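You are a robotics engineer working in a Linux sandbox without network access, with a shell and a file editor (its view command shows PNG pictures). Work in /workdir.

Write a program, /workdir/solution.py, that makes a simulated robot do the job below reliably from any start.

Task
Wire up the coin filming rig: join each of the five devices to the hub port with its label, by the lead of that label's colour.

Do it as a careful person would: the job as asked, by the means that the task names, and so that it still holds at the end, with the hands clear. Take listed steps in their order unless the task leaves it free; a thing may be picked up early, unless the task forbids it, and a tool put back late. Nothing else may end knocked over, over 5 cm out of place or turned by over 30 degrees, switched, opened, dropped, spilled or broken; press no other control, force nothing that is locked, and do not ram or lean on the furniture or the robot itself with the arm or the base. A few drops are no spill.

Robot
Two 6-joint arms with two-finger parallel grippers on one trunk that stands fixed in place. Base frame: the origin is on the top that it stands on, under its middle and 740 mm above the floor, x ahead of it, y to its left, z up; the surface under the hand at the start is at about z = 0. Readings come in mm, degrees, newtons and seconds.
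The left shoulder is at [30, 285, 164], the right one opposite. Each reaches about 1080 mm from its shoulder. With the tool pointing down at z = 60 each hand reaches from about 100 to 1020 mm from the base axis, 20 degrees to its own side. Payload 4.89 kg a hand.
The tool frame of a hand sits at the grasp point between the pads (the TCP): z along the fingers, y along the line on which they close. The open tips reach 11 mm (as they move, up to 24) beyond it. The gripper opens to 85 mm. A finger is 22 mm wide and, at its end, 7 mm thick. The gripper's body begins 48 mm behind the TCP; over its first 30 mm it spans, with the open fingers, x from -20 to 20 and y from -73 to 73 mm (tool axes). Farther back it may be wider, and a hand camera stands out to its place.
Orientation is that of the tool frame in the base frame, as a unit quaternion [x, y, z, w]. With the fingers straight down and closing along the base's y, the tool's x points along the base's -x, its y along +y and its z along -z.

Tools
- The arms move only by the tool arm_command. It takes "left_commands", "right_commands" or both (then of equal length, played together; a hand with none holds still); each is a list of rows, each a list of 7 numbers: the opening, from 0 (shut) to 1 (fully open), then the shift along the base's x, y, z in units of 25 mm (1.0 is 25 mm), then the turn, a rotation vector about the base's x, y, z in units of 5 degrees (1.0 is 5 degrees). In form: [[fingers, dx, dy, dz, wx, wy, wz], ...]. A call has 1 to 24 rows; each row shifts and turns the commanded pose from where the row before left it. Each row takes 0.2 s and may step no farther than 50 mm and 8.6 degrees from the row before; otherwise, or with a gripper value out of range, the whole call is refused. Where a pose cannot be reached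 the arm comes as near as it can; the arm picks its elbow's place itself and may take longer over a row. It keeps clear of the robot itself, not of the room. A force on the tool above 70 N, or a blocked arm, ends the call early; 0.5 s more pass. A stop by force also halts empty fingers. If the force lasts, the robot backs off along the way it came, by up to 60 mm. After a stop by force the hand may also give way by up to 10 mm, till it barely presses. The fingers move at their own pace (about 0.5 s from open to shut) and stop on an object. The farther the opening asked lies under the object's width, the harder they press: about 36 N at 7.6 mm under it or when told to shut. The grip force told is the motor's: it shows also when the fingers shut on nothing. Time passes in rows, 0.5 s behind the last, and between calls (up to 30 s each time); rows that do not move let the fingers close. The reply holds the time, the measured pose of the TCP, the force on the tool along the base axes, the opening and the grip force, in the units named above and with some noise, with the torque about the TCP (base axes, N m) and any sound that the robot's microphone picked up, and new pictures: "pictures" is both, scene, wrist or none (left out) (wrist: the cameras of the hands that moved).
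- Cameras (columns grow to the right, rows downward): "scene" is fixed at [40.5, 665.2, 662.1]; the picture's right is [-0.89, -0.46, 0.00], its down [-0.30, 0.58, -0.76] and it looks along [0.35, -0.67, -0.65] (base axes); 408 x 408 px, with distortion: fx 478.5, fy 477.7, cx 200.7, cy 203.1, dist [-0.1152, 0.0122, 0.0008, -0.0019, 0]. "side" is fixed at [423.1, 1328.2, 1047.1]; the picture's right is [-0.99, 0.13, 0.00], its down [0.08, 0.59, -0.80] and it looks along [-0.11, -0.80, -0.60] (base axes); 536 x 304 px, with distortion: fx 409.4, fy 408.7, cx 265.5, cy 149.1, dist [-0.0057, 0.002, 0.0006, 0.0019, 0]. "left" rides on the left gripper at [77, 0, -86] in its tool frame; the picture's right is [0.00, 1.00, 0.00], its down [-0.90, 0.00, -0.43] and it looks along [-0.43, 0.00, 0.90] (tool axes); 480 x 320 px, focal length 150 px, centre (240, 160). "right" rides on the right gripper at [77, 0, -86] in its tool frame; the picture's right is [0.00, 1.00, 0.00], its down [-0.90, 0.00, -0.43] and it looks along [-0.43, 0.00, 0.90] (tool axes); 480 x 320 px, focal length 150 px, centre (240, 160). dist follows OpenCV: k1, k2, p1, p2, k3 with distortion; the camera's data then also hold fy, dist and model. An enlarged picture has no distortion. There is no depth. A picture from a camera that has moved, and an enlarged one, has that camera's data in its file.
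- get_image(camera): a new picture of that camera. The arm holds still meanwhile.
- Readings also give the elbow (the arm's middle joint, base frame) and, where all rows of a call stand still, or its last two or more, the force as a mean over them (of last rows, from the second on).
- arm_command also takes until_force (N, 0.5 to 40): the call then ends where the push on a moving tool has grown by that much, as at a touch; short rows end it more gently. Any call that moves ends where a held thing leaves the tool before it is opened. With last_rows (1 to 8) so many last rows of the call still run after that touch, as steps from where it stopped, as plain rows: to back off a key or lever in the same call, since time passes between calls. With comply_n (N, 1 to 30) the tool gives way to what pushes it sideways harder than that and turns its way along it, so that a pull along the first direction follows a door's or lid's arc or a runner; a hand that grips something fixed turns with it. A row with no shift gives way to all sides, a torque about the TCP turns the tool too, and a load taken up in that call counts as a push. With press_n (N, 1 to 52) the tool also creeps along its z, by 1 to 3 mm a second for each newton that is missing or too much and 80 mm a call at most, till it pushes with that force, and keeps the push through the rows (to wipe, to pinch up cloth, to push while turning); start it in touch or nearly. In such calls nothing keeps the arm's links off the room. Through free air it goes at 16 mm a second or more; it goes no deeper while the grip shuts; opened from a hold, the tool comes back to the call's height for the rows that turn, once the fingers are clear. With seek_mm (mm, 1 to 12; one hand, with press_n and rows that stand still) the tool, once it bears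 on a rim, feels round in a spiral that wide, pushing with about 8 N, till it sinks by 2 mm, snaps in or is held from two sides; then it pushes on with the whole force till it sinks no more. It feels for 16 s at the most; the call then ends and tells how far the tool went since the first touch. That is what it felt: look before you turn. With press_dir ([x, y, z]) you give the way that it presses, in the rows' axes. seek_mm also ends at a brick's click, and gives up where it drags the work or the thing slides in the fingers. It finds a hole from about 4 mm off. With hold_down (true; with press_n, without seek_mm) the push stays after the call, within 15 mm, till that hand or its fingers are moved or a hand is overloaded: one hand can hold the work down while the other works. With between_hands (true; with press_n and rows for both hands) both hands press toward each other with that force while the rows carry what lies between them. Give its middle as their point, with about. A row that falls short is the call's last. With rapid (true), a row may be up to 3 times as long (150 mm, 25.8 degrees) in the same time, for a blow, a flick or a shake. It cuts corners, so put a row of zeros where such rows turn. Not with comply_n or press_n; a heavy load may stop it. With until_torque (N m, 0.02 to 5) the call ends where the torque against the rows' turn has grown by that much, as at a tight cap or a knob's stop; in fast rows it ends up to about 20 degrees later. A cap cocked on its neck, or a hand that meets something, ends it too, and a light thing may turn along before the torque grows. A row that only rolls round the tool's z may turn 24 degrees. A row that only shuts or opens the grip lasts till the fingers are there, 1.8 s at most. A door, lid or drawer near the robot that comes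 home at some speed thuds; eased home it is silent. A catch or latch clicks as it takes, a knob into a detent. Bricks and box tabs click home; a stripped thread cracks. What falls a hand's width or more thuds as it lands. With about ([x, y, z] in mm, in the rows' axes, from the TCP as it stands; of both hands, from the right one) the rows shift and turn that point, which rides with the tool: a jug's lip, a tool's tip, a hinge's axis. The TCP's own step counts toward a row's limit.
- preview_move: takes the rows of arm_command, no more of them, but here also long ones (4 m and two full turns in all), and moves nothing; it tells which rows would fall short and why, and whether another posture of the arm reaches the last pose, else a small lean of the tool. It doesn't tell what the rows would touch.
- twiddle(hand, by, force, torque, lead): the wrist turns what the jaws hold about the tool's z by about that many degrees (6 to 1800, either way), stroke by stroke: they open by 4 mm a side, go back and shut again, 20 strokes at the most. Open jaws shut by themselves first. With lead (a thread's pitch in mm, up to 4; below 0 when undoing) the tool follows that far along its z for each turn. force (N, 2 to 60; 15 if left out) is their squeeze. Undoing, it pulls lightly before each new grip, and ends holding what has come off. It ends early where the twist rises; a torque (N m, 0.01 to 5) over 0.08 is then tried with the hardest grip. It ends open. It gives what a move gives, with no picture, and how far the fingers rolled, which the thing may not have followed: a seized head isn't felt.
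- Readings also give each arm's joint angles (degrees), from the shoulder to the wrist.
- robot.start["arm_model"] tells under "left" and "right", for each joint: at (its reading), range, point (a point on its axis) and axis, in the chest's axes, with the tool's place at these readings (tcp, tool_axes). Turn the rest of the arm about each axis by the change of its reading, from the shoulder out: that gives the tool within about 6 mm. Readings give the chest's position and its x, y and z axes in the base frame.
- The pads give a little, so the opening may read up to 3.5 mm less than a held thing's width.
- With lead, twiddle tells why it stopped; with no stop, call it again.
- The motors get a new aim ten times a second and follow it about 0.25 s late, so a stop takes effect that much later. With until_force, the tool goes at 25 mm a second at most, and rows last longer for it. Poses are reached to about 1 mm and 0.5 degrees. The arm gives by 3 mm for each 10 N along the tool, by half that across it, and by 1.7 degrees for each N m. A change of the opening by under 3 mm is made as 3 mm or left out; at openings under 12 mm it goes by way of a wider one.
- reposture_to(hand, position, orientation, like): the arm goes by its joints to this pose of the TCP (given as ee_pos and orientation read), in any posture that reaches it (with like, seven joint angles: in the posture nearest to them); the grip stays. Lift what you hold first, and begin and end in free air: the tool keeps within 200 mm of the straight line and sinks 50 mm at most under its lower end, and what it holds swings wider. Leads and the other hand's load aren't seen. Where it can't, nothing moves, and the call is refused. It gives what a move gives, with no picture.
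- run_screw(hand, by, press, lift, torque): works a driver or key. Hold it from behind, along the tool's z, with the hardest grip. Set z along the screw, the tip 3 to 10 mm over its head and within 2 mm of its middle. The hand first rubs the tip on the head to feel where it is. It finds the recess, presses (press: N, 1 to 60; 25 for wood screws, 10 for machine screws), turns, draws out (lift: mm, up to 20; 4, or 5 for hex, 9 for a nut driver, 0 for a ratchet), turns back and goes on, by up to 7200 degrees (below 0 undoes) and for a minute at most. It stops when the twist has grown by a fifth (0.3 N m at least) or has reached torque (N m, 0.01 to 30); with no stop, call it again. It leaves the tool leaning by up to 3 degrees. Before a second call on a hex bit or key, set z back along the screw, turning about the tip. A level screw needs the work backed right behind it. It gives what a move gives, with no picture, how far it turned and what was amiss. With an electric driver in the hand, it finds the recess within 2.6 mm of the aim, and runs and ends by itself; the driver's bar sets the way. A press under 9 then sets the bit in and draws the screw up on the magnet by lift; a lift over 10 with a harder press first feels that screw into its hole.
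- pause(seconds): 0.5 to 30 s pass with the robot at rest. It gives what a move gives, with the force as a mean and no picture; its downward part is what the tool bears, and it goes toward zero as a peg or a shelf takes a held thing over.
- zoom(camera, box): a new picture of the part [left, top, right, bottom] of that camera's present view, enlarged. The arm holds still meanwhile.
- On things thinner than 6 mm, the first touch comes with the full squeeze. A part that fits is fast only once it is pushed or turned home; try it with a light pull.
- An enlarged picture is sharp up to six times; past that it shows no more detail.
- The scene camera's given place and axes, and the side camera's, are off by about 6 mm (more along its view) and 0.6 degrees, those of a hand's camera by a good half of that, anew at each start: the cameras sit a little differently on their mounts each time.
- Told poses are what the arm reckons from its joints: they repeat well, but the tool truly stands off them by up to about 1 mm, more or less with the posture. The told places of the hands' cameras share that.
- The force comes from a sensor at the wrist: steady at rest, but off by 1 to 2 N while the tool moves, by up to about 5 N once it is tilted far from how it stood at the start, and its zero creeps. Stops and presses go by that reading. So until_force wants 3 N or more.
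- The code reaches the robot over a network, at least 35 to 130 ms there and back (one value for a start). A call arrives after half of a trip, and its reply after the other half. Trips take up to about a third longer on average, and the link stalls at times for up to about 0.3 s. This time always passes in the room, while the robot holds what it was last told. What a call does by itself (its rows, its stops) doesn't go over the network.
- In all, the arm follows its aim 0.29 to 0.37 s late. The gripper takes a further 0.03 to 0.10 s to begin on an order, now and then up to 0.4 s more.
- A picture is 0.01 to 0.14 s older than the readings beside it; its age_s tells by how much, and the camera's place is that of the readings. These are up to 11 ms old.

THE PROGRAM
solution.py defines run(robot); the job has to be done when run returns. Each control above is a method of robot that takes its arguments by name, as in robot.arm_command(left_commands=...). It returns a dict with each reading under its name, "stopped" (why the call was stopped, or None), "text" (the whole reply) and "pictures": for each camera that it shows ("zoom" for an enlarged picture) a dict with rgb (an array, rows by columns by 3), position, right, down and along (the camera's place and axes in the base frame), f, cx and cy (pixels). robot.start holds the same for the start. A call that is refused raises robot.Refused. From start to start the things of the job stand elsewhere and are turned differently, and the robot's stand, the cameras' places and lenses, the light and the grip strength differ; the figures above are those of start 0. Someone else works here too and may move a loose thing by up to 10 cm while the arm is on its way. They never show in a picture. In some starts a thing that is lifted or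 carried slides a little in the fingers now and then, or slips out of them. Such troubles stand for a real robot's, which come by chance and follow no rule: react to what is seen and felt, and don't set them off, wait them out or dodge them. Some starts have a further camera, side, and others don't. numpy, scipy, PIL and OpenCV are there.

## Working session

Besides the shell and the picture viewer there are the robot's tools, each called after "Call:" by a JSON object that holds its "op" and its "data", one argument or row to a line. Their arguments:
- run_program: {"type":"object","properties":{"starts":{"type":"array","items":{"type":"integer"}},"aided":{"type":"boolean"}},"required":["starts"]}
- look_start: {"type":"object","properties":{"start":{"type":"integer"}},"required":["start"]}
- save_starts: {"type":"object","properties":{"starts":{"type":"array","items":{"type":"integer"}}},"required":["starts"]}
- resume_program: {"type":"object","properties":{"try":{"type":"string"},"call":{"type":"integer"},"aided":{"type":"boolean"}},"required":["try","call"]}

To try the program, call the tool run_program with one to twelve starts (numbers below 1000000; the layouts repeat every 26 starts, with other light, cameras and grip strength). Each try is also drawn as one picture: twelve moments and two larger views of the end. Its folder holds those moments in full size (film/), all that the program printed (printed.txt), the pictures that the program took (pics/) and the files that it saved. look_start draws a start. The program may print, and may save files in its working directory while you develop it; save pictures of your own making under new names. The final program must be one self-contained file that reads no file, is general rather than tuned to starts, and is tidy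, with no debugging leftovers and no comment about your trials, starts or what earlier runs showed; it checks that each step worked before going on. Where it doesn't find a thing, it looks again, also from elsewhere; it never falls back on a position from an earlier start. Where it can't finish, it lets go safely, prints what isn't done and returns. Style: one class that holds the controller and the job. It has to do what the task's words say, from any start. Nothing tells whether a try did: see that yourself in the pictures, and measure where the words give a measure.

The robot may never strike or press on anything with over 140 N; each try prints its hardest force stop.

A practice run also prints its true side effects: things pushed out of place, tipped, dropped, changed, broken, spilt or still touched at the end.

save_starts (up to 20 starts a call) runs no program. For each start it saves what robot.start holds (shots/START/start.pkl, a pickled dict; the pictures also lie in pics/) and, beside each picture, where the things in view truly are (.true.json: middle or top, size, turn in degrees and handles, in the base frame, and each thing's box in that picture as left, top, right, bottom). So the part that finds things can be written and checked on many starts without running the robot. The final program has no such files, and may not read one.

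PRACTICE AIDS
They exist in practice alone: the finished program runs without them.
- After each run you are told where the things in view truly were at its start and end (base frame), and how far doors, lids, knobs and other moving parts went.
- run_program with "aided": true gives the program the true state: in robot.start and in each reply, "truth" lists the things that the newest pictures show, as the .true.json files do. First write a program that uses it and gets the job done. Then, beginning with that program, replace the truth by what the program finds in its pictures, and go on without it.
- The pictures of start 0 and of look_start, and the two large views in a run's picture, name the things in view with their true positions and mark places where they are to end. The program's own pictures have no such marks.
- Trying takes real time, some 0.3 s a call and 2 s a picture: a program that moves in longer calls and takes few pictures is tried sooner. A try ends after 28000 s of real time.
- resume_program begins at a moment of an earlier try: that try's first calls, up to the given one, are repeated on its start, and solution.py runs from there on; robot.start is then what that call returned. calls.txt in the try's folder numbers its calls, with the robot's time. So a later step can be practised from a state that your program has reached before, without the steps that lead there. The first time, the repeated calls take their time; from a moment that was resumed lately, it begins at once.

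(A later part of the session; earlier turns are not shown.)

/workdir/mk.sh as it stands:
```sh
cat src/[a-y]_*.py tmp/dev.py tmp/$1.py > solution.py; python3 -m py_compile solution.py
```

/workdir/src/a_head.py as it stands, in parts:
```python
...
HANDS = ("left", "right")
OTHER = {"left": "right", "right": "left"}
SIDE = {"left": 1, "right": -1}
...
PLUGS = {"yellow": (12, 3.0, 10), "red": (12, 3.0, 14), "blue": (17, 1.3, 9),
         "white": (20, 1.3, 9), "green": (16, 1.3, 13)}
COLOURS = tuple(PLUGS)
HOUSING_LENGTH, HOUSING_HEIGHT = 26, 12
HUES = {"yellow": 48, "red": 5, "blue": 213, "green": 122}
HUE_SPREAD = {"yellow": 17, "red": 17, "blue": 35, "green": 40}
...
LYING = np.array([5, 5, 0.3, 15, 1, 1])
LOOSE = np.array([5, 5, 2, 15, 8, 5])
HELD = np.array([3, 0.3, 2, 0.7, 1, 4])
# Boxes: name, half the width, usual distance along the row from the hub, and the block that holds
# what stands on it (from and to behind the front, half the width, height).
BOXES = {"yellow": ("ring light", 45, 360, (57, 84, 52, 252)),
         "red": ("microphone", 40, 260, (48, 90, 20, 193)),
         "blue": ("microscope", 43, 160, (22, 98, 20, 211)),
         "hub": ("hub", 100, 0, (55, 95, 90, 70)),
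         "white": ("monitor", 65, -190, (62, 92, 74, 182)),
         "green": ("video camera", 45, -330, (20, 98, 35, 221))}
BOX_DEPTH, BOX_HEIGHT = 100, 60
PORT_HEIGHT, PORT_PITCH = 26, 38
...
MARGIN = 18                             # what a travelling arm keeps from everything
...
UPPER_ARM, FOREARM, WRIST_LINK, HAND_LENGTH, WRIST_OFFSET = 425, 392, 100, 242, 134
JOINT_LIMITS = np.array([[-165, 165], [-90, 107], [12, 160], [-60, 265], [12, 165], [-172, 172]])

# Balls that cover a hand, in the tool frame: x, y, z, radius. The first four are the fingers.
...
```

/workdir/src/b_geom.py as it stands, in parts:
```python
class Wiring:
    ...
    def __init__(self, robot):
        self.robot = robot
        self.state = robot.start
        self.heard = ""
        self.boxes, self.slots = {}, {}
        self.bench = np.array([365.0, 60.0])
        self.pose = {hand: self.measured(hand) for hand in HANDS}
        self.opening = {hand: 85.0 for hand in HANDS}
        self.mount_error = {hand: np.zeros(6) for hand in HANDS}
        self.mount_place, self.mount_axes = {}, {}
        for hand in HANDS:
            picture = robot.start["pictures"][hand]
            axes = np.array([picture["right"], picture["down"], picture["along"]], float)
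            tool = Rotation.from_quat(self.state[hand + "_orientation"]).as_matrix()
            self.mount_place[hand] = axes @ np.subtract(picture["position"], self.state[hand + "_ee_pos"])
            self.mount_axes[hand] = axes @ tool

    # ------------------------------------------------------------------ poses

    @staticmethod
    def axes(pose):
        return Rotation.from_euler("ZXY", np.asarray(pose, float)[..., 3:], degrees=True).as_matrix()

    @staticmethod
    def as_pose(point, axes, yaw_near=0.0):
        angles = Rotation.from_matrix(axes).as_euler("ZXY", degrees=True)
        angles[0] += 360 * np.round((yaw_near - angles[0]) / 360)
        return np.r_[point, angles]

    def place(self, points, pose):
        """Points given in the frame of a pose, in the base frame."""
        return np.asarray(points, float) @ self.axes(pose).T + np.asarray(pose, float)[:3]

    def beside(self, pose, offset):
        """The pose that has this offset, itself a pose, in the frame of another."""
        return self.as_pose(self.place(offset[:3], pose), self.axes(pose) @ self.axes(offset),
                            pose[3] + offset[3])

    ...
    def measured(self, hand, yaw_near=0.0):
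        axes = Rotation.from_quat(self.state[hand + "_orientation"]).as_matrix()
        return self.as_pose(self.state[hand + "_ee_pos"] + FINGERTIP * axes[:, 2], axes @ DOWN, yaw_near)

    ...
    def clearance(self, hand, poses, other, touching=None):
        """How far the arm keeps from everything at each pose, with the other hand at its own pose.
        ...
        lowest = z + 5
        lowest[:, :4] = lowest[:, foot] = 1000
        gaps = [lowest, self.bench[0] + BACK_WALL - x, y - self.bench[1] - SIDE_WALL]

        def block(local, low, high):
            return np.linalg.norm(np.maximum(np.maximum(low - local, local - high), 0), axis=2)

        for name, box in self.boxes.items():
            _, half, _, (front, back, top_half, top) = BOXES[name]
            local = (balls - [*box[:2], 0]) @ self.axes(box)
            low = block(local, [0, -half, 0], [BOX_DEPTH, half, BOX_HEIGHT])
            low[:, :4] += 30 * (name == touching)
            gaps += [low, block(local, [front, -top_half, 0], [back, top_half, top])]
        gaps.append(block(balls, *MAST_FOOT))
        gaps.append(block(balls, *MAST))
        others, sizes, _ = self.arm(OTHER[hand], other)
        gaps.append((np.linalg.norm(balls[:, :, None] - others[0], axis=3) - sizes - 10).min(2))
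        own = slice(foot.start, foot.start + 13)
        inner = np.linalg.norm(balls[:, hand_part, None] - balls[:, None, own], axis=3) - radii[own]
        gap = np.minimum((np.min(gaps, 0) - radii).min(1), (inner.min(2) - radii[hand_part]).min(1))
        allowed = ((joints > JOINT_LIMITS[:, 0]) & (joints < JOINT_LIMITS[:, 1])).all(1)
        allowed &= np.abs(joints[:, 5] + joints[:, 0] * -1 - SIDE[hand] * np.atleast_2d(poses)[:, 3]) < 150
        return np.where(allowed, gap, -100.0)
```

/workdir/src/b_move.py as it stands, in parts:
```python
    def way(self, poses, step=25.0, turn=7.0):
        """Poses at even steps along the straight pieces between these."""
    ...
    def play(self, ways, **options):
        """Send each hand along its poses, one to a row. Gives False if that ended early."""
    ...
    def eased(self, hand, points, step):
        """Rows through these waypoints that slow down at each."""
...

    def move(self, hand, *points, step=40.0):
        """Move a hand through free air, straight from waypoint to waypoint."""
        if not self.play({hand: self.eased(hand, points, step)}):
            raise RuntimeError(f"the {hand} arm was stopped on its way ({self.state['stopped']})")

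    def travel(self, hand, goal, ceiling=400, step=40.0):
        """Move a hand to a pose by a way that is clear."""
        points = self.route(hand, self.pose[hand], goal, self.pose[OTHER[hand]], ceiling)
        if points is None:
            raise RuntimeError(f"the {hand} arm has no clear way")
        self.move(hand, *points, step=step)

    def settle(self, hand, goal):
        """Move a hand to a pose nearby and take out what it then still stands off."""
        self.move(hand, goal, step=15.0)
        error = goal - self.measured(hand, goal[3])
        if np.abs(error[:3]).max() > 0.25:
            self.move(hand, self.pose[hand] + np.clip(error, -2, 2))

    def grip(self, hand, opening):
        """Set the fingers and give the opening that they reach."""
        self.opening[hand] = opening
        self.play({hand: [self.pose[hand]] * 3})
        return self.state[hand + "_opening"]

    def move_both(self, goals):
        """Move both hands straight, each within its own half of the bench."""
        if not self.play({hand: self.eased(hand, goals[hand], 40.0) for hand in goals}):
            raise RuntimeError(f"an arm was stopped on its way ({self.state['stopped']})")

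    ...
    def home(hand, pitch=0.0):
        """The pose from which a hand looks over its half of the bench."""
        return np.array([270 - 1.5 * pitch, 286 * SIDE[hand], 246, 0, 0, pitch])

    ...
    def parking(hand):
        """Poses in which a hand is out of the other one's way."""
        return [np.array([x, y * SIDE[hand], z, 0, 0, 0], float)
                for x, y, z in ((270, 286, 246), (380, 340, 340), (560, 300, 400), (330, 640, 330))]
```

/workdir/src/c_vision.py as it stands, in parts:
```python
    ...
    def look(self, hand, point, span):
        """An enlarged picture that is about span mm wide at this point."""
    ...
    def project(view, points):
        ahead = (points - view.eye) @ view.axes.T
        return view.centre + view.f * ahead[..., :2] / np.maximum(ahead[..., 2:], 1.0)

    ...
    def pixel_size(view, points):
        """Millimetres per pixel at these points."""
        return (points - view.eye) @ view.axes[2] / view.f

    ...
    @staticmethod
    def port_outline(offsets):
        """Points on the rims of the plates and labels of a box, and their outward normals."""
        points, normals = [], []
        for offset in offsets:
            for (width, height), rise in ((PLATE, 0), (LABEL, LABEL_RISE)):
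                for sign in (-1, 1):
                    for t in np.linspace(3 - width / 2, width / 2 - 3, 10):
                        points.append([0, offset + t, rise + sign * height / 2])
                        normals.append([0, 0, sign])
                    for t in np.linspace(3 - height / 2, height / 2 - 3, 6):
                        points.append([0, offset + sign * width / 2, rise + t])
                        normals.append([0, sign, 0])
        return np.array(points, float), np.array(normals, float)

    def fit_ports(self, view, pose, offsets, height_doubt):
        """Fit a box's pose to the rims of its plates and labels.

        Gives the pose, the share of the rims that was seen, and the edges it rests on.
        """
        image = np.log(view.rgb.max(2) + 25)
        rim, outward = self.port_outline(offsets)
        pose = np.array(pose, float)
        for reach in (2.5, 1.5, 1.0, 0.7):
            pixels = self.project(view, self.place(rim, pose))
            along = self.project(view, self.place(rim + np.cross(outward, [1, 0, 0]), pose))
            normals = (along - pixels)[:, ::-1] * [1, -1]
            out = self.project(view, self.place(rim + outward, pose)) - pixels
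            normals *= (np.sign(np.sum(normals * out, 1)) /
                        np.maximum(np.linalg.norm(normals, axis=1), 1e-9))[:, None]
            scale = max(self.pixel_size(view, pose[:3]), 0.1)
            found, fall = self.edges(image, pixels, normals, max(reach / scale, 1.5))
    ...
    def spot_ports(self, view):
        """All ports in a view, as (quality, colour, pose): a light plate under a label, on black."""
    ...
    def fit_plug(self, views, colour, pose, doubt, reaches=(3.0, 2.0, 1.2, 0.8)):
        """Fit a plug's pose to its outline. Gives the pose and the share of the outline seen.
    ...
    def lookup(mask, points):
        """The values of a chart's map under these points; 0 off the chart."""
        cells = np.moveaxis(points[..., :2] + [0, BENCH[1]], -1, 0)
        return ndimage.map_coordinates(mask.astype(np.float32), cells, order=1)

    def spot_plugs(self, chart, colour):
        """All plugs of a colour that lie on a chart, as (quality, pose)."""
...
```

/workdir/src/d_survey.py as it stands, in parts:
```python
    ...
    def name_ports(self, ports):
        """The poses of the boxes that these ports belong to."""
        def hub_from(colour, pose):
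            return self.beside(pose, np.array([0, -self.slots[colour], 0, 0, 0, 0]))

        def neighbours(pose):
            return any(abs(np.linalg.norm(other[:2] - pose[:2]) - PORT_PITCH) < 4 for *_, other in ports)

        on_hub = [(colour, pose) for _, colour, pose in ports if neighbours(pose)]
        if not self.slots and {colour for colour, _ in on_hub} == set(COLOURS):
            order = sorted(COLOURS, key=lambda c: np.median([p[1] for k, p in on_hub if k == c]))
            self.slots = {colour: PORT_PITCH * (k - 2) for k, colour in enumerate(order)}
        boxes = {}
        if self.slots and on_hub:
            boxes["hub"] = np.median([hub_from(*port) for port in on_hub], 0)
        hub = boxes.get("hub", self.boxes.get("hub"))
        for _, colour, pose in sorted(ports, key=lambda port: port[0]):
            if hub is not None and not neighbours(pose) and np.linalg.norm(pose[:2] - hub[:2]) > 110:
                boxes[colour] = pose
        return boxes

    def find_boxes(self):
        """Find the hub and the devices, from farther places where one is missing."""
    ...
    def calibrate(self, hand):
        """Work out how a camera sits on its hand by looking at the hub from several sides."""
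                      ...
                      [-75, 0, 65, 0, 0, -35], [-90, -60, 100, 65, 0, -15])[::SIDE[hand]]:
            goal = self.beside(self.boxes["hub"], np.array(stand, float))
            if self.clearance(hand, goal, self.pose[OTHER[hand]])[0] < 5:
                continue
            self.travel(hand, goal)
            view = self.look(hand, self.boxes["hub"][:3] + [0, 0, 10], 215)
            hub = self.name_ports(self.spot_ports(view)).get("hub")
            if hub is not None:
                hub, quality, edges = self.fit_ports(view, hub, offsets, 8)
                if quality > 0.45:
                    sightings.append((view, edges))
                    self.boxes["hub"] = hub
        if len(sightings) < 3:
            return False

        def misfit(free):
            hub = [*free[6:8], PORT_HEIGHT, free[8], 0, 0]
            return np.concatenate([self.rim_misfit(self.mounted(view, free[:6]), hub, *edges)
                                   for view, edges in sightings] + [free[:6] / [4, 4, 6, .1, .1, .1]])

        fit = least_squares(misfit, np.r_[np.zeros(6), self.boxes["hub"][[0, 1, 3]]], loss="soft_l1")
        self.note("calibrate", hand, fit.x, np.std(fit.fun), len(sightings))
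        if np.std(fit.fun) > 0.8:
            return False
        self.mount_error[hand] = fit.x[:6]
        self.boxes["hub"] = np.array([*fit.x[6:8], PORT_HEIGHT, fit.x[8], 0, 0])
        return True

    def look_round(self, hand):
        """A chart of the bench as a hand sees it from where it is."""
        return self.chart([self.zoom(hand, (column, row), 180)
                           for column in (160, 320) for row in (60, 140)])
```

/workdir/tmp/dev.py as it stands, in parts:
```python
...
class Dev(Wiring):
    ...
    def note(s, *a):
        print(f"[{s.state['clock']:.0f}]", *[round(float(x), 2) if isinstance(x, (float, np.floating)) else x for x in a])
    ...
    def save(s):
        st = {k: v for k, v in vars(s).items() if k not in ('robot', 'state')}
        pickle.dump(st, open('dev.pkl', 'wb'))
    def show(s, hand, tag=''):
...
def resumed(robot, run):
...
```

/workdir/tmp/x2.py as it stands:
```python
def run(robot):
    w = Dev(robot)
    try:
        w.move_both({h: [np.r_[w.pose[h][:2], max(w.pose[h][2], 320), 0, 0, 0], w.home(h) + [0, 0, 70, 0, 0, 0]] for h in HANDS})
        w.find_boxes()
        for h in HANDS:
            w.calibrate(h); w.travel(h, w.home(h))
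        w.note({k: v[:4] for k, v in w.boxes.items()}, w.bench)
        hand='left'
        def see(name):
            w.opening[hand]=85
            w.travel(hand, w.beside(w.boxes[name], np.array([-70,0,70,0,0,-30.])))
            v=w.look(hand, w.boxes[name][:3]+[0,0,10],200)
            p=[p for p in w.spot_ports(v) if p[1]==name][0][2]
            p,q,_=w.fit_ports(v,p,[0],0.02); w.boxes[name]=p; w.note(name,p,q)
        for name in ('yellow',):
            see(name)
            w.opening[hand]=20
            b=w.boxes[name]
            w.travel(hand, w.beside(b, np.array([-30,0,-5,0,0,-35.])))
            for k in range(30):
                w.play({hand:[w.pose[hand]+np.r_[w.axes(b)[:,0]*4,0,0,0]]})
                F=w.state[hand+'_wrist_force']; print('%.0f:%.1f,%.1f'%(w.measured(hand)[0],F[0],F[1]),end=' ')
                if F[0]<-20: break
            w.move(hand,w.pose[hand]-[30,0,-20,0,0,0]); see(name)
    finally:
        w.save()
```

View /workdir/tmp/m1.png

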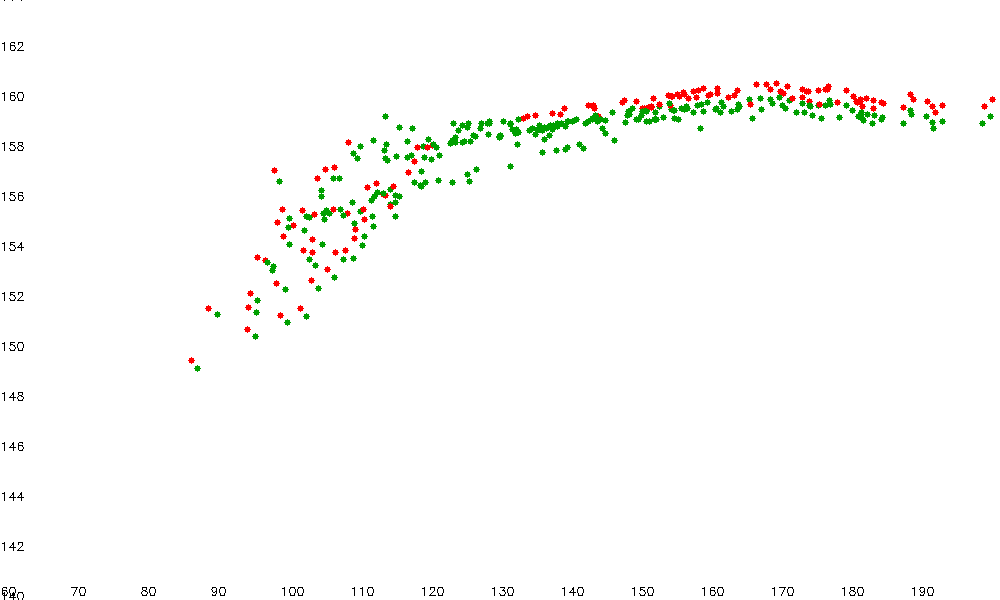

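```bash
cd /workdir; python3 - <<'E'
import re
p='src/b_geom.py'; s=open(p).read()
s=s.replace("""        allowed &= np.abs(joints[:, 5] + joints[:, 0] * -1 - SIDE[hand] * np.atleast_2d(poses)[:, 3]) < 150
""","""        allowed &= joints[:, 2] < FOLD + joints[:, 3] / 3
        allowed &= np.abs(joints[:, 5] - joints[:, 0] - SIDE[hand] * np.atleast_2d(poses)[:, 3]) < 150
""")
s=s.replace("""            _, half, _, (front, back, top_half, top) = BOXES[name]""","""            _, half, _, (front, back, top_half, bottom, top) = BOXES[name]""")
s=s.replace("block(local, [front, -top_half, 0], [back, top_half, top])","block(local, [front, -top_half, bottom], [back, top_half, top])")
open(p,'w').write(s)
p='src/a_head.py'; s=open(p).read()
s=s.replace("""# what stands on it (from and to behind the front, half the width, height).""","""# what stands on it (from and to behind the front, half the width, from and to what height).""")
s=s.replace("(57, 84, 52, 252)","(57, 84, 52, 60, 252)").replace("(48, 90, 20, 193)","(48, 90, 20, 60, 193)").replace("(22, 98, 20, 211)","(22, 98, 20, 60, 211)").replace("(55, 95, 90, 70)","(55, 95, 90, 60, 70)").replace("(62, 92, 74, 182)","(62, 92, 74, 60, 182)").replace("(20, 98, 35, 221)","(24, 98, 35, 165, 221)")
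s=s.replace("[12, 160], [-60, 265], [12, 165], [-172, 172]])\n","[12, 158.6], [-60, 265], [12, 165], [-172, 172]])\nFOLD = 117.3                            # the elbow folds by this and a third of the next joint at most\n")
open(p,'w').write(s)
E
sed -i 's/np.array(\[-70,0,70,0,0,-30.\])/np.array([-35,0,75,0,0,0.])/; s/np.array(\[-30,0,-5,0,0,-35.\])/np.array([-25,0,-5,0,0,-3.])/; s/w.move(hand,w.pose\[hand\]-\[30,0,-20,0,0,0\])/w.move(hand,w.pose[hand]-[20,0,-20,0,0,0])/' tmp/x2.py; sh mk.sh x2
```

```text
(no output)
```

Call:
{"op": "run_program", "data": {
  "starts": [11,0]
}}

```text
start 11: the program ran to its end; ended at 66 s after 53 calls; force stops 2, the hardest at 70 N; side effects: none; picture: runs/019_start11/film.png
truly, at the start (base frame, mm): yellow lead middle [151.0, 248.0, 3.0]; yellow plug middle [206.0, 363.0, 6.0], turned -36.0 degrees; yellow plug middle [244.0, 336.0, 6.0], turned -36.0 degrees; red lead middle [321.0, 22.0, 3.0]; red plug middle [334.0, 153.0, 6.0], turned -21.0 degrees; red plug middle [378.0, 136.0, 6.0], turned -10.0 degrees; blue lead middle [178.0, -40.0, 3.0]; blue plug middle [184.0, -168.0, 6.0], turned -167.0 degrees; blue plug middle [229.0, -157.0, 6.0], turned -167.0 degrees; white lead middle [314.0, -92.0, 3.0]; white plug middle [292.0, -227.0, 6.0], turned -178.0 degrees; white plug middle [338.0, -205.0, 6.0], turned 171.0 degrees; green lead middle [207.0, -228.0, 25.0]; green plug middle [208.0, -337.0, 6.0], turned -155.0 degrees; green plug middle [250.0, -318.0, 6.0], turned -155.0 degrees; microphone middle [465.0, 220.0, 96.0], turned -90.0 degrees
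truly, at the end (base frame, mm): yellow lead middle [151.0, 248.0, 3.0]; yellow plug middle [206.0, 363.0, 6.0], turned -36.0 degrees; yellow plug middle [244.0, 336.0, 6.0], turned -36.0 degrees; red lead middle [321.0, 22.0, 3.0]; red plug middle [334.0, 153.0, 6.0], turned -21.0 degrees; red plug middle [378.0, 136.0, 6.0], turned -10.0 degrees; blue lead middle [178.0, -40.0, 3.0]; blue plug middle [184.0, -168.0, 6.0], turned -167.0 degrees; blue plug middle [229.0, -157.0, 6.0], turned -167.0 degrees; white lead middle [314.0, -92.0, 3.0]; white plug middle [292.0, -227.0, 6.0], turned -178.0 degrees; white plug middle [338.0, -205.0, 6.0], turned 171.0 degrees; green lead middle [207.0, -228.0, 25.0]; green plug middle [208.0, -337.0, 6.0], turned -155.0 degrees; green plug middle [250.0, -318.0, 6.0], turned -155.0 degrees; ring light middle [460.0, 342.0, 126.0], turned -80.0 degrees
[20] calibrate left [ -1.07  -2.34  -3.89   0.24  -0.14   0.16 414.3  -40.38  -0.11] 0.29 4
[36] calibrate right [  0.43   1.39   0.36   0.05  -0.06   0.11 414.96 -39.3   -0.05] 0.24 4
[39] {'hub': array([414.96, -39.3 ,  26.  ,  -0.05]), 'yellow': array([355.52, 322.67,  29.78,  10.16]), 'blue': array([412.08, 123.76,  29.63,   0.  ]), 'red': array([412.31, 221.66,  29.92,  -0.34]), 'green': array([ 412.77, -369.97,   26.33,   -0.3 ]), 'white': array([ 412.59, -230.69,   27.08,   -0.08])} [413.01 -39.16]
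[41] yellow [355.77 322.66  26.    10.3    0.     0.  ] 1.0
335:0.0,-0.1 339:0.1,-0.1 343:0.1,-0.3 345:-6.2,-0.4 349:-3.6,-1.6 353:0.4,-0.1 353:-9.8,-2.9 357:-7.5,-1.5 361:-8.7,-1.8 365:-10.4,-2.6 368:-9.8,-2.2 372:-10.1,-1.8 377:-9.7,-1.6 381:-9.4,-2.1 385:-8.6,-2.6 388:-9.7,-1.4 392:0.2,-0.3 394:-6.4,-0.3 396:-11.3,-0.9 399:-13.6,-2.3 399:-26.7,-5.4 [66] yellow [410.21 332.81  26.     9.27   0.     0.  ] 1.0

start 0: the program ran to its end; ended at 52 s after 42 calls; force stops 1, the hardest at 70 N; side effects: none; picture: runs/019_start0/film.png
truly, at the start (base frame, mm): yellow lead middle [211.0, 103.0, 3.0]; yellow plug middle [140.0, 200.0, 6.0], turned 26.0 degrees; yellow plug middle [167.0, 228.0, 6.0], turned 22.0 degrees; red lead middle [286.0, 107.0, 4.0]; red plug middle [311.0, 240.0, 6.0], turned -19.0 degrees; red plug middle [350.0, 214.0, 6.0], turned -16.0 degrees; blue lead middle [169.0, 52.0, 3.0]; blue plug middle [244.0, -59.0, 6.0], turned -145.0 degrees; blue plug middle [258.0, -26.0, 6.0], turned -140.0 degrees; white lead middle [281.0, -117.0, 3.0]; white plug middle [336.0, -233.0, 6.0], turned -144.0 degrees; white plug middle [373.0, -206.0, 6.0], turned -144.0 degrees; green lead middle [272.0, -370.0, 3.0]; green plug middle [222.0, -489.0, 6.0], turned 168.0 degrees; green plug middle [267.0, -499.0, 6.0], turned 168.0 degrees; preview monitor middle [465.0, -230.0, 91.0], turned -90.0 degrees
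truly, at the end (base frame, mm): yellow lead middle [211.0, 103.0, 3.0]; yellow plug middle [140.0, 200.0, 6.0], turned 26.0 degrees; yellow plug middle [167.0, 228.0, 6.0], turned 22.0 degrees; red lead middle [286.0, 107.0, 4.0]; red plug middle [311.0, 240.0, 6.0], turned -19.0 degrees; red plug middle [350.0, 214.0, 6.0], turned -16.0 degrees; blue lead middle [169.0, 52.0, 3.0]; blue plug middle [244.0, -59.0, 6.0], turned -145.0 degrees; blue plug middle [258.0, -26.0, 6.0], turned -140.0 degrees; white lead middle [281.0, -117.0, 3.0]; white plug middle [336.0, -233.0, 6.0], turned -144.0 degrees; white plug middle [373.0, -206.0, 6.0], turned -144.0 degrees; green lead middle [272.0, -370.0, 3.0]; green plug middle [222.0, -489.0, 6.0], turned 168.0 degrees; green plug middle [267.0, -499.0, 6.0], turned 168.0 degrees; ring light middle [455.0, 343.0, 126.0], turned -73.0 degrees
[18] calibrate left [ -2.57  -2.44   6.72   0.08   0.03   0.58 407.25 -37.86  -2.04] 0.3 4
[33] calibrate right [  3.23   2.15   5.19   0.18   0.43   0.14 407.97 -38.08  -2.28] 0.23 4
[36] {'hub': array([407.97, -38.08,  26.  ,  -2.28]), 'yellow': array([387.87, 324.36,  37.22,  17.73]), 'red': array([406.9 , 224.1 ,  37.33,  -0.56]), 'blue': array([407.75, 125.15,  34.6 ,  -0.81]), 'green': array([ 397.1 , -367.58,   29.22,   -4.5 ]), 'white': array([ 407.8 , -230.96,   30.46,   -0.13])} [408.34 -36.74]
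[38] yellow [393.69 321.58  26.    18.52   0.     0.  ] 1.0
374:0.0,-0.4 378:-0.5,-0.5 381:-0.6,-0.6 383:-5.9,-2.3 387:-4.3,-3.0 390:-0.3,-0.1 391:-9.3,-2.0 395:-10.0,-3.0 397:-14.8,-4.8 397:-25.5,-8.6 [52] yellow [406.87 327.95  26.    17.29   0.     0.  ] 1.0
```

```bash
cd /workdir; sed -n 28,42p runs/019_start0/calls.txt; cat > tmp/x3.py <<'E'
def run(robot):
    w = resumed(robot, '019_start0')
    b=w.boxes['yellow']; hand='left'; w.opening[hand]=20
    for k in range(6):
        w.play({hand:[w.pose[hand]+np.r_[w.axes(b)[:,0]*4,0,0,0]]}); w.show(hand); print(w.state['left_moment'],w.state['left_joint angles'])
E
sh mk.sh x3
```

```text
28 38.3 s zoom
29 40.1 s arm_command
30 41.0 s arm_command
31 41.9 s arm_command
32 42.8 s arm_command
33 43.7 s arm_command
34 44.6 s arm_command
35 45.8 s arm_command
36 46.7 s arm_command
37 47.6 s arm_command
38 48.5 s arm_command
39 49.4 s arm_command
40 50.7 s arm_command
41 52.2 s arm_command
42 52.2 s zoom
```

Call:
{"op": "resume_program", "data": {
  "try": "019_start0",
  "call": 32
}}

```text
start 0: the program ran to its end; ended at 48 s after 6 calls; force stops 1, the hardest at 70 N; side effects: rig lamp is still touched; picture: runs/020_start0/film.png
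truly, at the start (base frame, mm): yellow lead middle [211.0, 103.0, 3.0]; yellow plug middle [140.0, 200.0, 6.0], turned 26.0 degrees; yellow plug middle [167.0, 228.0, 6.0], turned 22.0 degrees; red lead middle [286.0, 107.0, 4.0]; red plug middle [311.0, 240.0, 6.0], turned -19.0 degrees; red plug middle [350.0, 214.0, 6.0], turned -16.0 degrees; blue lead middle [169.0, 52.0, 3.0]; blue plug middle [244.0, -59.0, 6.0], turned -145.0 degrees; blue plug middle [258.0, -26.0, 6.0], turned -140.0 degrees; white lead middle [281.0, -117.0, 3.0]; white plug middle [336.0, -233.0, 6.0], turned -144.0 degrees; white plug middle [373.0, -206.0, 6.0], turned -144.0 degrees; green lead middle [272.0, -370.0, 3.0]; green plug middle [222.0, -489.0, 6.0], turned 168.0 degrees; green plug middle [267.0, -499.0, 6.0], turned 168.0 degrees; preview monitor middle [465.0, -230.0, 91.0], turned -90.0 degrees
truly, at the end (base frame, mm): yellow lead middle [211.0, 103.0, 3.0]; yellow plug middle [140.0, 200.0, 6.0], turned 26.0 degrees; yellow plug middle [167.0, 228.0, 6.0], turned 22.0 degrees; red lead middle [286.0, 107.0, 4.0]; red plug middle [311.0, 240.0, 6.0], turned -19.0 degrees; red plug middle [350.0, 214.0, 6.0], turned -16.0 degrees; blue lead middle [169.0, 52.0, 3.0]; blue plug middle [244.0, -59.0, 6.0], turned -145.0 degrees; blue plug middle [258.0, -26.0, 6.0], turned -140.0 degrees; white lead middle [281.0, -117.0, 3.0]; white plug middle [336.0, -233.0, 6.0], turned -144.0 degrees; white plug middle [373.0, -206.0, 6.0], turned -144.0 degrees; green lead middle [272.0, -370.0, 3.0]; green plug middle [222.0, -489.0, 6.0], turned 168.0 degrees; green plug middle [267.0, -499.0, 6.0], turned 168.0 degrees; ring light middle [454.0, 342.0, 126.0], turned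 -72.0 degrees
[44]  [383.2  318.12  20.53  18.3   -0.1   -2.77] F [-4.9, -2.9, 1.9] 20.1 None {}
[0.05, 0.0, 0.05] [-5.3, -6.2, 0.0, 147.4, 144.0, 90.5, 12.9]
[45]  [386.25 318.81  21.03  18.3   -0.08  -2.66] F [-9.1, -2.7, 3.3] 20.5 None {}
[0.03, 0.08, 0.05] [-5.4, -5.8, 0.0, 146.9, 143.6, 90.5, 12.9]
[46]  [389.8  319.8   21.12  18.19  -0.06  -2.54] F [-10.8, -3.1, 5.1] 20.5 None {}
[0.01, 0.14, 0.03] [-5.6, -5.3, 0.0, 146.4, 143.6, 90.5, 12.6]
[46]  [391.3  320.42  21.23  18.3   -0.1   -2.77] F [-0.3, -0.7, 0.1] 20.1 stopped in row 1 (left hand): the force on the tool passed its limit at 70 N (the readings are from after the stop); the commanded pose is now the measured one {'stops so far': '1, the hardest at 70 N', 'stopped in row 1 (left hand)': 'the force on the tool passed its limit at 70 N (the readings are from after the stop); the commanded pose is now the measured one'}
[0.12, -0.04, 0.01] [-5.6, -5.2, 0.0, 146.3, 143.7, 90.5, 12.6]
[47]  [392.26 320.68  21.22  18.3   -0.01  -2.2 ] F [-8.8, -1.9, 4.0] 20.5 None {'stops so far': '1, the hardest at 70 N'}
[0.04, 0.1, 0.08] [-5.7, -4.9, 0.0, 145.9, 143.2, 90.4, 12.6]
[48]  [396.06 321.75  22.22  18.3   -0.16  -2.41] F [-8.5, -2.6, 5.2] 20.5 None {'stops so far': '1, the hardest at 70 N'}
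[0.02, 0.05, 0.02] [-5.9, -4.6, 0.0, 145.5, 143.2, 90.4, 12.4]
```

```bash
cd /workdir; python3 - <<'E'
p='src/b_geom.py'; s=open(p).read()
s=s.replace("""        self.boxes, self.slots = {}, {}
""","""        self.boxes, self.slots = {}, {}
        self.calibrated, self.filled, self.misses = set(), set(), []
""")
s=s.replace("""    @staticmethod
    def axes(pose):""","""    @staticmethod
    def shift(x=0.0, y=0.0, z=0.0, yaw=0.0, roll=0.0, pitch=0.0):
        return np.array([x, y, z, yaw, roll, pitch], float)

    @staticmethod
    def axes(pose):""")
open(p,'w').write(s)

p='src/b_move.py'; s=open(p).read()
s=s.replace('''    def move(self, hand, *points, step=40.0):
        """Move a hand through free air, straight from waypoint to waypoint."""
        if not self.play({hand: self.eased(hand, points, step)}):''','''    def move(self, hand, *points, step=40.0, **options):
        """Move a hand through free air, straight from waypoint to waypoint."""
        if not self.play({hand: self.eased(hand, points, step)}, **options):''')
s=s.replace('''    def travel(self, hand, goal, ceiling=400, step=40.0):''','''    def travel(self, hand, goal, ceiling=400, **options):''')
s=s.replace('''        self.move(hand, *points, step=step)
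''','''        self.move(hand, *points, **options)
''')
open(p,'w').write(s)

p='src/c_vision.py'; s=open(p).read()
s=s.replace('''    def fit_ports(self, view, pose, offsets, height_doubt):''','''    def fit_ports(self, view, pose, offsets):''')
s=s.replace('''        pose = np.array(pose, float)
        for reach in (2.5, 1.5, 1.0, 0.7):''','''        pose, height_doubt = np.array(pose, float), 0.02 if view.hand in self.calibrated else 8
        for reach in (2.5, 1.5, 1.0, 0.7):''')
s=s.replace("[0], 8)","[0])")
open(p,'w').write(s)

p='src/d_survey.py'; s=open(p).read()
s=s.replace("offsets, 8)","offsets)").replace("""        self.mount_error[hand] = fit.x[:6]
""","""        self.mount_error[hand] = fit.x[:6]
        self.calibrated.add(hand)
""").replace("""        self.note("calibrate", hand, fit.x, np.std(fit.fun), len(sightings))
""","")
s=s.replace("""                boxes[colour] = pose
        return boxes""","""                boxes[colour] = pose
        return {name: np.r_[pose[:2], PORT_HEIGHT, pose[3:]] for name, pose in boxes.items()}""")
s=s.rstrip()+'''

    def port(self, colour, name):
        return self.beside(self.boxes[name], self.shift(y=self.slots[colour] if name == "hub" else 0))

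    def seat(self, colour, name):
        """The pose of a plug that is home in a port."""
        return self.beside(self.port(colour, name), self.shift(-HOUSING_LENGTH / 2))

    def free_ports(self, colour):
        """The boxes whose port of this colour is still empty, from right to left."""
        names = [name for name in (colour, "hub") if name in self.boxes and (colour, name) not in self.filled]
        return sorted(names, key=lambda name: self.boxes[name][1])

    def go_home(self):
        for hand in sorted(HANDS, key=lambda hand: self.pose[hand][2]):
            self.travel(hand, self.home(hand))

    def survey(self):
        """The loose plugs that are to be seen, and the charts that show them."""
        self.go_home()
        charts, found = [self.look_round(hand) for hand in HANDS], []
        for chart in charts:
            eye = chart.views[0].eye
            for colour in filter(self.free_ports, COLOURS):
                seats = [self.seat(*port)[:3] for port in self.filled if port[0] == colour]
                shadows = [eye + (seat - eye) * (eye[2] - 6) / (eye[2] - seat[2]) for seat in seats]
                found += [SimpleNamespace(colour=colour, pose=pose, quality=quality, chart=chart)
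                          for quality, pose in self.spot_plugs(chart, colour)
                          if all(np.linalg.norm(pose[:3] - shadow) > 22 for shadow in shadows)]
        plugs = []
        for plug in sorted(found, key=lambda plug: -plug.quality):
            alike = [other for other in plugs if other.colour == plug.colour]
            if all(np.linalg.norm(plug.pose[:3] - other.pose[:3]) > 14 for other in alike):
                plugs.append(plug)
        return plugs, charts

'''
open(p,'w').write(s)

p='src/a_head.py'; s=open(p).read()
s=s.replace("""HUES = {""","""FINGER_GAP = 5                          # between a housing and each open finger
HUES = {""")
open(p,'w').write(s)
E
cat > src/e_plan.py <<'E'
    # ------------------------------------------------------------------ choosing what to do

    def crowding(self, chart, pose, width):
        """The share of the room that the fingers need beside a pose which leads take up."""
        taken = np.any(list(chart.masks.values()), 0)
        room = np.array([[s, side * t, 0] for s in range(-16, 11, 2) for side in (-1, 1)
                         for t in np.arange(width / 2 + 4, width / 2 + FINGER_GAP + 9)])
        return self.lookup(taken, self.place(room, pose)).mean()

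    def destination(self, plug, plugs):
        """The box for a plug, such that its lead ends up in a plain bend."""
        names = self.free_ports(plug.colour)
        mates = [other for other in plugs if other.colour == plug.colour and other is not plug]
        if len(names) == 1 or not mates:
            return min(names, key=lambda name: np.linalg.norm(self.boxes[name][:2] - plug.pose[:2]))
        left = self.axes(plug.pose)[:, 1] + self.axes(mates[0].pose)[:, 1] + [0, 0.3, 0]
        return names[int(left @ (plug.pose - mates[0].pose)[:3] > 0)]

    def unwound(self, plug, name):
        """A plug's pose with its yaw counted so that turning it to the port untwists the lead."""
        far_end = self.port(plug.colour, plug.colour if name == "hub" else "hub")
        middle = 0
        if len(self.free_ports(plug.colour)) == 1:
            middle = 70 * np.sign(self.port(plug.colour, name)[1] - far_end[1])
        return plug.pose + self.shift(yaw=360 * np.round((middle - plug.pose[3]) / 360))

    def grasp(self, width, yaw, roll, pitch):
        """The pose of a hand in the frame of a plug that it takes, with its fingers off the bench."""
        rise = 11 * np.sin(np.radians(abs(pitch))) + (width / 2 + FINGER_GAP + 6) * np.sin(np.radians(abs(roll)))
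        return self.shift(-3, 0, rise - 4.5, yaw, roll, pitch)

    def room(self, hand, frames, grasps, other, touching=None):
        """For each grasp, the least clearance of the arm with the plug at each of these poses."""
        poses = [self.beside(frame, grasp) for grasp in grasps for frame in frames]
        return self.clearance(hand, poses, other, touching).reshape(len(grasps), -1).min(1)

    def direct_step(self, colour, pose, name):
        """The best hand and grasp to take a plug at this pose straight to a port, or None."""
        width, _, tip = PLUGS[colour]
        grasps = np.array([self.grasp(width, 0, roll, pitch) for roll in (0, -7, 7, -14, 14)
                           for pitch in (-15, -20, -10, -25, -30, -5, 0)])
        seat, steps = self.seat(colour, name), []
        at_plug = [pose + self.shift(z=z) for z in (0, 25, 45)]
        at_port = [self.beside(seat, self.shift(x, 0, z)) for x, z in ((0, 0), (-tip - 8, 0), (-tip - 8, 30))]
        for hand in HANDS:
            for rank, park in enumerate(self.parking(OTHER[hand])):
                first = self.room(hand, at_plug, grasps, park)
                last = self.room(hand, at_port, grasps * [1, 1, 1, 1, 0, 1], park, name)
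                cost = (np.maximum(20 - first, 0) + np.maximum(20 - last, 0) + 2 * rank
                        + 0.3 * np.abs(grasps[:, 5] + 15) + 1.2 * np.abs(grasps[:, 4])
                        - SIDE[hand] * (pose[1] + seat[1]) / 200)
                cost[(first < 2) | (last < 2)] = np.inf
                steps.append(SimpleNamespace(cost=cost.min(), hand=hand, park=park, colour=colour, name=name,
                                             plug=pose, grasp=grasps[cost.argmin()], held=None))
        step = min(steps, key=lambda step: step.cost)
        return step if np.isfinite(step.cost) else None

    def choose(self, plugs):
        """The next plug to take: one that lies free, of a lead already begun, near the boxes."""
        def cost(plug):
            missed = sum(colour == plug.colour and np.linalg.norm(place - plug.pose[:2]) < 15
                         for colour, place in self.misses)
            return (1500 * plug.crowding + 400 * missed + 300 * max(2.0 - plug.quality, 0)
                    + 300 * len(self.free_ports(plug.colour)) - plug.pose[0])

        for plug in plugs:
            plug.crowding = self.crowding(plug.chart, plug.pose, PLUGS[plug.colour][0])
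        for plug in sorted(plugs, key=cost):
            name = self.destination(plug, plugs)
            step = self.direct_step(plug.colour, self.unwound(plug, name), name)
            self.note("plan", plug.colour, name, plug.pose[[0, 1, 3]].round(), plug.quality, plug.crowding, step and (step.hand, step.grasp[4:], step.park[:2], round(step.cost)))
            if step:
                return step
        return None

E
cat > src/f_work.py <<'E'
    # ------------------------------------------------------------------ handling a plug

    def roomiest(self, hand, poses):
        """The first of these poses that leaves the arm good room, else the one that leaves most."""
        return poses[np.argmax(np.minimum(self.clearance(hand, poses, self.pose[OTHER[hand]]), MARGIN))]

    def measure_plug(self, step):
        """Bring the hand over a plug, looking at it from two places on the way."""
        hand, colour, views = step.hand, step.colour, []
        hovers = [self.beside(step.plug, step.grasp + self.shift(x, y, 60, pitch=pitch))
                  for x, pitch in ((0, 5), (20, 10), (-20, 0)) for y in (-30, 30)]
        self.travel(hand, self.roomiest(hand, hovers))
        for span in (90, 70):
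            if views:
                self.move(hand, self.beside(step.plug, step.grasp) + self.shift(z=25))
            views.append(self.look(hand, step.plug, span))
            pose, quality = self.fit_plug(views, colour, step.plug, LOOSE)
            if len(views) == 1 or (np.abs(pose[[2, 4, 5]] - [6, 0, 0]) < [1.0, 5, 4]).all():
                pose, quality = self.fit_plug(views, colour, np.r_[pose[:2], 6, pose[3], 0, 0], LYING)
            if quality < 0.5:
                self.note("lost", pose, quality)
                raise RuntimeError(f"the {colour} plug is not as it was seen")
            step.plug = pose
        self.note("plug", step.plug, quality)

    def take(self, step):
        """Close the fingers on a plug's housing."""
        hand, width = step.hand, PLUGS[step.colour][0]
        self.travel(OTHER[hand], step.park)
        self.opening[hand] = width + 2 * FINGER_GAP
        self.measure_plug(step)
        goal = self.beside(step.plug, step.grasp)
        self.settle(hand, goal + self.shift(z=14))
        self.play({hand: self.eased(hand, [self.pose[hand] - self.shift(z=14)], 4)}, until_force=6)
        if self.measured(hand)[2] > goal[2] + 1.5:
            raise RuntimeError(f"something lies beside the {step.colour} plug")
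        if not -3.5 < self.grip(hand, 0) - width < 2:
            self.note("opening", self.state[hand + "_opening"])
            raise RuntimeError(f"the fingers have not closed on the {step.colour} plug alone")
        roll = step.grasp[4]
        plug = self.beside(step.plug, self.shift(z=(width / 2 - 2) * np.sin(np.radians(abs(roll))), roll=roll))
        step.held = self.offset(self.measured(hand, goal[3]), plug) * [1, 0, 1, 0, 0, 1]
        step.ends = self.ends_in_hand(step)

    def ends_in_hand(self, step):
        """Where the hand's camera sees the two ends of the held housing, in mm across its view."""
        expected = self.beside(self.measured(step.hand), step.held)
        view = self.look(step.hand, expected, 70)
        pose, _ = self.fit_plug([view], step.colour, expected, HELD)
        ends = np.array([[HOUSING_LENGTH, 0, HOUSING_HEIGHT]]) * [[0.5], [-0.5]]
        rows = [self.project(view, self.place(ends, plug))[:, 1] for plug in (pose, expected)]
        return np.subtract(*rows) * self.pixel_size(view, expected[:3])

    def holding(self, step, plug):
        """The hand pose that puts the held plug at this pose."""
        return self.beside(plug, self.offset(step.held, np.zeros(6)))

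    def before_port(self, step, gap, side=0.0, rise=0.0):
        """The hand pose that holds the plug's tip this far in front of its port."""
        offset = self.shift(-gap - PLUGS[step.colour][2], side, rise)
        return self.holding(step, self.beside(self.seat(step.colour, step.name), offset))

    def carry(self, hand, goal):
        """Carry a plug low over the bench, stopping if its lead catches."""
        self.travel(hand, goal, ceiling=140, step=25.0, until_force=6)

    def measure_port(self, step):
        """Carry the plug to where the camera sees past it to the port, and measure the port."""
        hand, near = step.hand, np.sign(self.pose[step.hand][1] - self.port(step.colour, step.name)[1]) or 1
        for sides in ((near, -near), (-near, near)):
            stands = [self.before_port(step, gap, side * 68, 38) * [1, 1, 1, 1, 1, lean]
                      for lean, gap in ((1, 25), (1, 12), (0.5, 12), (0, 12), (1, 50)) for side in sides]
            self.carry(hand, self.roomiest(hand, stands))
            port = self.port(step.colour, step.name)
            view = self.look(hand, port[:3] + [0, 0, 10], 110)
            pose, quality, _ = self.fit_ports(view, port, [0])
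            if quality < 0.75:
                ports = [port for port in self.spot_ports(view) if port[1] == step.colour]
                quality, _, pose = max(ports, key=lambda port: port[0], default=(0, None, None))
            if quality > 0.7:
                self.note("port", pose[:4], self.offset(port, pose)[[0, 1, 3]], quality)
                self.boxes[step.name] = self.beside(pose, self.offset(port, self.boxes[step.name]))
                return
        raise RuntimeError(f"the {step.colour} port of the {BOXES[step.name][0]} is not where it was")

    def push(self, step):
        """Push the plug along its port until it snaps in; its box may slide back to the rail."""
        hand, port = step.hand, self.port(step.colour, step.name)
        ahead = np.r_[self.axes(port)[:, 0], 0, 0, 0]
        goal = self.pose[hand] + ahead * (max(self.bench[0] - port[0], 0) + PLUGS[step.colour][2] + 25)
        self.heard = ""
        for _ in range(4):
            self.play({hand: self.way([self.pose[hand], goal], 3.0)[1:]}, until_force=30)
            if "limit" not in str(self.state["stopped"]):
                break
        plug = self.beside(self.measured(hand), step.held)
        self.note("pushed", self.offset(self.seat(step.colour, step.name), plug), self.heard, str(self.state["stopped"])[:60])
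        return "snap" in self.heard.rpartition("pop")[2]

    def plug_in(self, step):
        """Take a plug to its port and push it home."""
        hand = step.hand
        self.take(step)
        self.move(hand, self.pose[hand] + self.shift(z=45), step=15.0, until_force=6)
        for _ in range(3):
            self.measure_port(step)
            slip = self.ends_in_hand(step) - step.ends
            self.note("slip", slip, step.ends)
            if np.abs(slip).max() > 1.0:
                raise RuntimeError(f"the {step.colour} plug has slid in the fingers")
            self.move(hand, self.before_port(step, 8, rise=30), self.before_port(step, 6), step=20.0, until_force=6)
            self.settle(hand, self.before_port(step, 3))
            if self.push(step):
                break
            self.move(hand, self.before_port(step, 8), self.before_port(step, 8, rise=30), step=10.0)
        else:
            raise RuntimeError(f"the {step.colour} plug does not go into the {BOXES[step.name][0]}")
        seat = self.seat(step.colour, step.name)
        slid = self.offset(seat, self.beside(self.measured(hand), step.held))[0]
        self.boxes[step.name] = self.beside(self.boxes[step.name], self.shift(max(slid - 1, 0)))
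        self.filled.add((step.colour, step.name))
        self.let_go(step)

    def let_go(self, step):
        """Open the fingers a little and draw the hand up."""
        step.held = None
        self.grip(step.hand, max(PLUGS[step.colour][0], self.state[step.hand + "_opening"]) + 2 * FINGER_GAP)
        here = self.pose[step.hand]
        self.move(step.hand, self.roomiest(step.hand, [
            np.r_[self.place([x, 0, 50], here)[:3], here[3:] * [1, 1, lean]] for x in (0, 10, -15) for lean in (1, 0.5)]), step=15.0)

    def put_back(self, step):
        """After a setback, lay a plug that is still held back where it lay, and let go."""
        hand = step.hand
        if step.held is not None and self.state[hand + "_opening"] > 3:
            goal = self.beside(step.plug, step.grasp)
            self.travel(hand, goal + self.shift(z=30), ceiling=140, step=20.0)
            self.play({hand: self.eased(hand, [goal + self.shift(z=1)], 5)}, until_force=5)
        if self.pose[hand][2] < 60:
            self.let_go(step)

    # ------------------------------------------------------------------ the job

    def prepare(self):
        """Raise the hands, find the boxes and calibrate both cameras on the hub."""
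        self.move_both({hand: [self.shift(*self.pose[hand][:2], max(self.pose[hand][2], 320)),
                               self.home(hand) + self.shift(z=70)] for hand in HANDS})
        self.find_boxes()
        for hand in HANDS:
            self.calibrate(hand)
            self.travel(hand, self.home(hand))
        self.find_boxes()
        self.note({k[0]: v[[0, 1, 3]].round().astype(int).tolist() for k, v in self.boxes.items()}, self.bench, self.calibrated)

    def work(self):
        self.prepare()
        for _ in range(16):
            if len(self.filled) == 10:
                break
            plugs, _ = self.survey()
            step = self.choose(plugs)
            if step is None:
                break
            try:
                self.plug_in(step)
            except RuntimeError as setback:
                self.note("SETBACK", setback)
                self.misses.append((step.colour, step.plug[:2]))
                self.put_back(step)
        self.survey()
        self.note("filled", len(self.filled))
E
cat > tmp/x4.py <<'E'
def run(robot):
    w = Dev(robot)
    try: w.work()
    finally: w.save(); print('real', round(time.time() - w.t0))
E
sh mk.sh x4
```

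```text
(no output)
```

Call:
{"op": "run_program", "data": {
  "starts": [0]
}}

```text
start 0: the program crashed; ended at 307 s after 229 calls; force stops 0; side effects: none; picture: runs/021_start0/film.png
truly, at the start (base frame, mm): yellow lead middle [211.0, 103.0, 3.0]; yellow plug middle [140.0, 200.0, 6.0], turned 26.0 degrees; yellow plug middle [167.0, 228.0, 6.0], turned 22.0 degrees; red lead middle [286.0, 107.0, 4.0]; red plug middle [311.0, 240.0, 6.0], turned -19.0 degrees; red plug middle [350.0, 214.0, 6.0], turned -16.0 degrees; blue lead middle [169.0, 52.0, 3.0]; blue plug middle [244.0, -59.0, 6.0], turned -145.0 degrees; blue plug middle [258.0, -26.0, 6.0], turned -140.0 degrees; white lead middle [281.0, -117.0, 3.0]; white plug middle [336.0, -233.0, 6.0], turned -144.0 degrees; white plug middle [373.0, -206.0, 6.0], turned -144.0 degrees; green lead middle [272.0, -370.0, 3.0]; green plug middle [222.0, -489.0, 6.0], turned 168.0 degrees; green plug middle [267.0, -499.0, 6.0], turned 168.0 degrees; preview monitor middle [465.0, -230.0, 91.0], turned -90.0 degrees
truly, at the end (base frame, mm): yellow lead middle [211.0, 104.0, 3.0]; yellow plug middle [138.0, 202.0, 6.0], turned 22.0 degrees; yellow plug middle [167.0, 227.0, 6.0], turned 26.0 degrees; red lead middle [290.0, 104.0, 11.0]; red plug middle [405.0, 220.0, 26.0], turned -90.0 degrees; red plug middle [405.0, -1.0, 26.0], turned -91.0 degrees; blue lead middle [162.0, 2.0, 3.0]; blue plug middle [253.0, -111.0, 6.0], turned -126.0 degrees; blue plug middle [270.0, -34.0, 6.0], turned -138.0 degrees; white lead middle [304.0, -156.0, 7.0]; white plug middle [402.0, -230.0, 26.0], turned -90.0 degrees; white plug middle [397.0, -222.0, 6.0], turned -141.0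 degrees; green lead middle [272.0, -370.0, 3.0]; green plug middle [225.0, -490.0, 6.0], turned 168.0 degrees; video camera middle [454.0, -371.0, 110.0], turned -94.0 degrees; preview monitor middle [466.0, -230.0, 91.0], turned -90.0 degrees
[310. 236.  74.] 2.4 0.0 ('left', array([  0., -15.]), array([ 270., -286.]), -2)
[141] plug [305.87 231.81  12.16  74.59  -1.9    2.37] 0.94
[155] port [410.41 221.82  32.07  -1.11] [ 3.61 -2.04 -0.63] 1.0
[155] slip [0.13 0.12] [0.73 0.57]
[166] pushed [10.24 -1.49 -1.5  -0.05 -0.1   2.14] snap stopped in row 15 (left hand): the force on the tool changed
[173] plan white white [ 326. -217.  -43.] 2.12 0.0 ('right', array([  0., -15.]), array([270., 286.]), -2)
[180] plug [ 326.25 -217.45    5.91  -42.56    0.09    1.  ] 1.0
[193] port [ 414.7  -229.86   26.     -0.7 ] [-0.32  0.32 -0.95] 1.0
[193] slip [0.03 0.41] [0.11 0.18]
[203] pushed [ 1.91 -0.08 -0.2   0.26  0.17  0.45] snap stopped in row 10 (right hand): the force on the tool change
[210] plan blue blue [264. -37. -54.] 2.37 0.0 ('left', array([  0., -20.]), array([ 270., -286.]), 1)
[217] plug [267.03 -32.31  12.16 -53.07  -0.17   2.05] 0.97
[232] port [410.9  121.38  33.17  -1.03] [ 2.62 -3.08 -0.13] 1.0
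[232] slip [-0.02  0.13] [0.51 0.44]
[242] pushed [-7.23  0.16 -0.63 -0.42 -0.34  1.01]  stopped in row 7 (left hand): the force on the tool changed 
[248] port [411.45 122.28  31.41  -1.18] [ 0.54  0.91 -0.16] 1.0
[248] slip [-0.32 -0.34] [0.51 0.44]
[257] pushed [-6.99 -0.27  0.17 -0.01 -0.15  0.79]  stopped in row 7 (left hand): the force on the tool changed 
[263] port [411.26 122.38  31.53  -0.96] [-0.19  0.09  0.22] 1.0
[263] slip [-1.06 -0.89] [0.51 0.44]
[263] SETBACK the blue plug has slid in the fingers
[277] plan green green [ 222. -488. -102.] 2.4 0.01 ('left', array([-14., -15.]), array([ 560., -300.]), 47)
[291] plug [ 224.7  -488.19    8.12 -102.01    4.18   -1.13] 0.92
[300] SETBACK the left arm has no clear way
real 677
Traceback (most recent call last):
  File "solution.py", line 1035, in run
    try: w.work()
         ~~~~~~^^
  File "solution.py", line 983, in work
    plugs, _ = self.survey()
               ~~~~~~~~~~~^^
  File "solution.py", line 732, in survey
    self.go_home()
    ~~~~~~~~~~~~^^
  File "solution.py", line 728, in go_home
    self.travel(hand, self.home(hand))
    ~~~~~~~~~~~^^^^^^^^^^^^^^^^^^^^^^^
  File "solution.py", line 293, in travel
    raise RuntimeError(f"the {hand} arm has no clear way")
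RuntimeError: the left arm has no clear way
```

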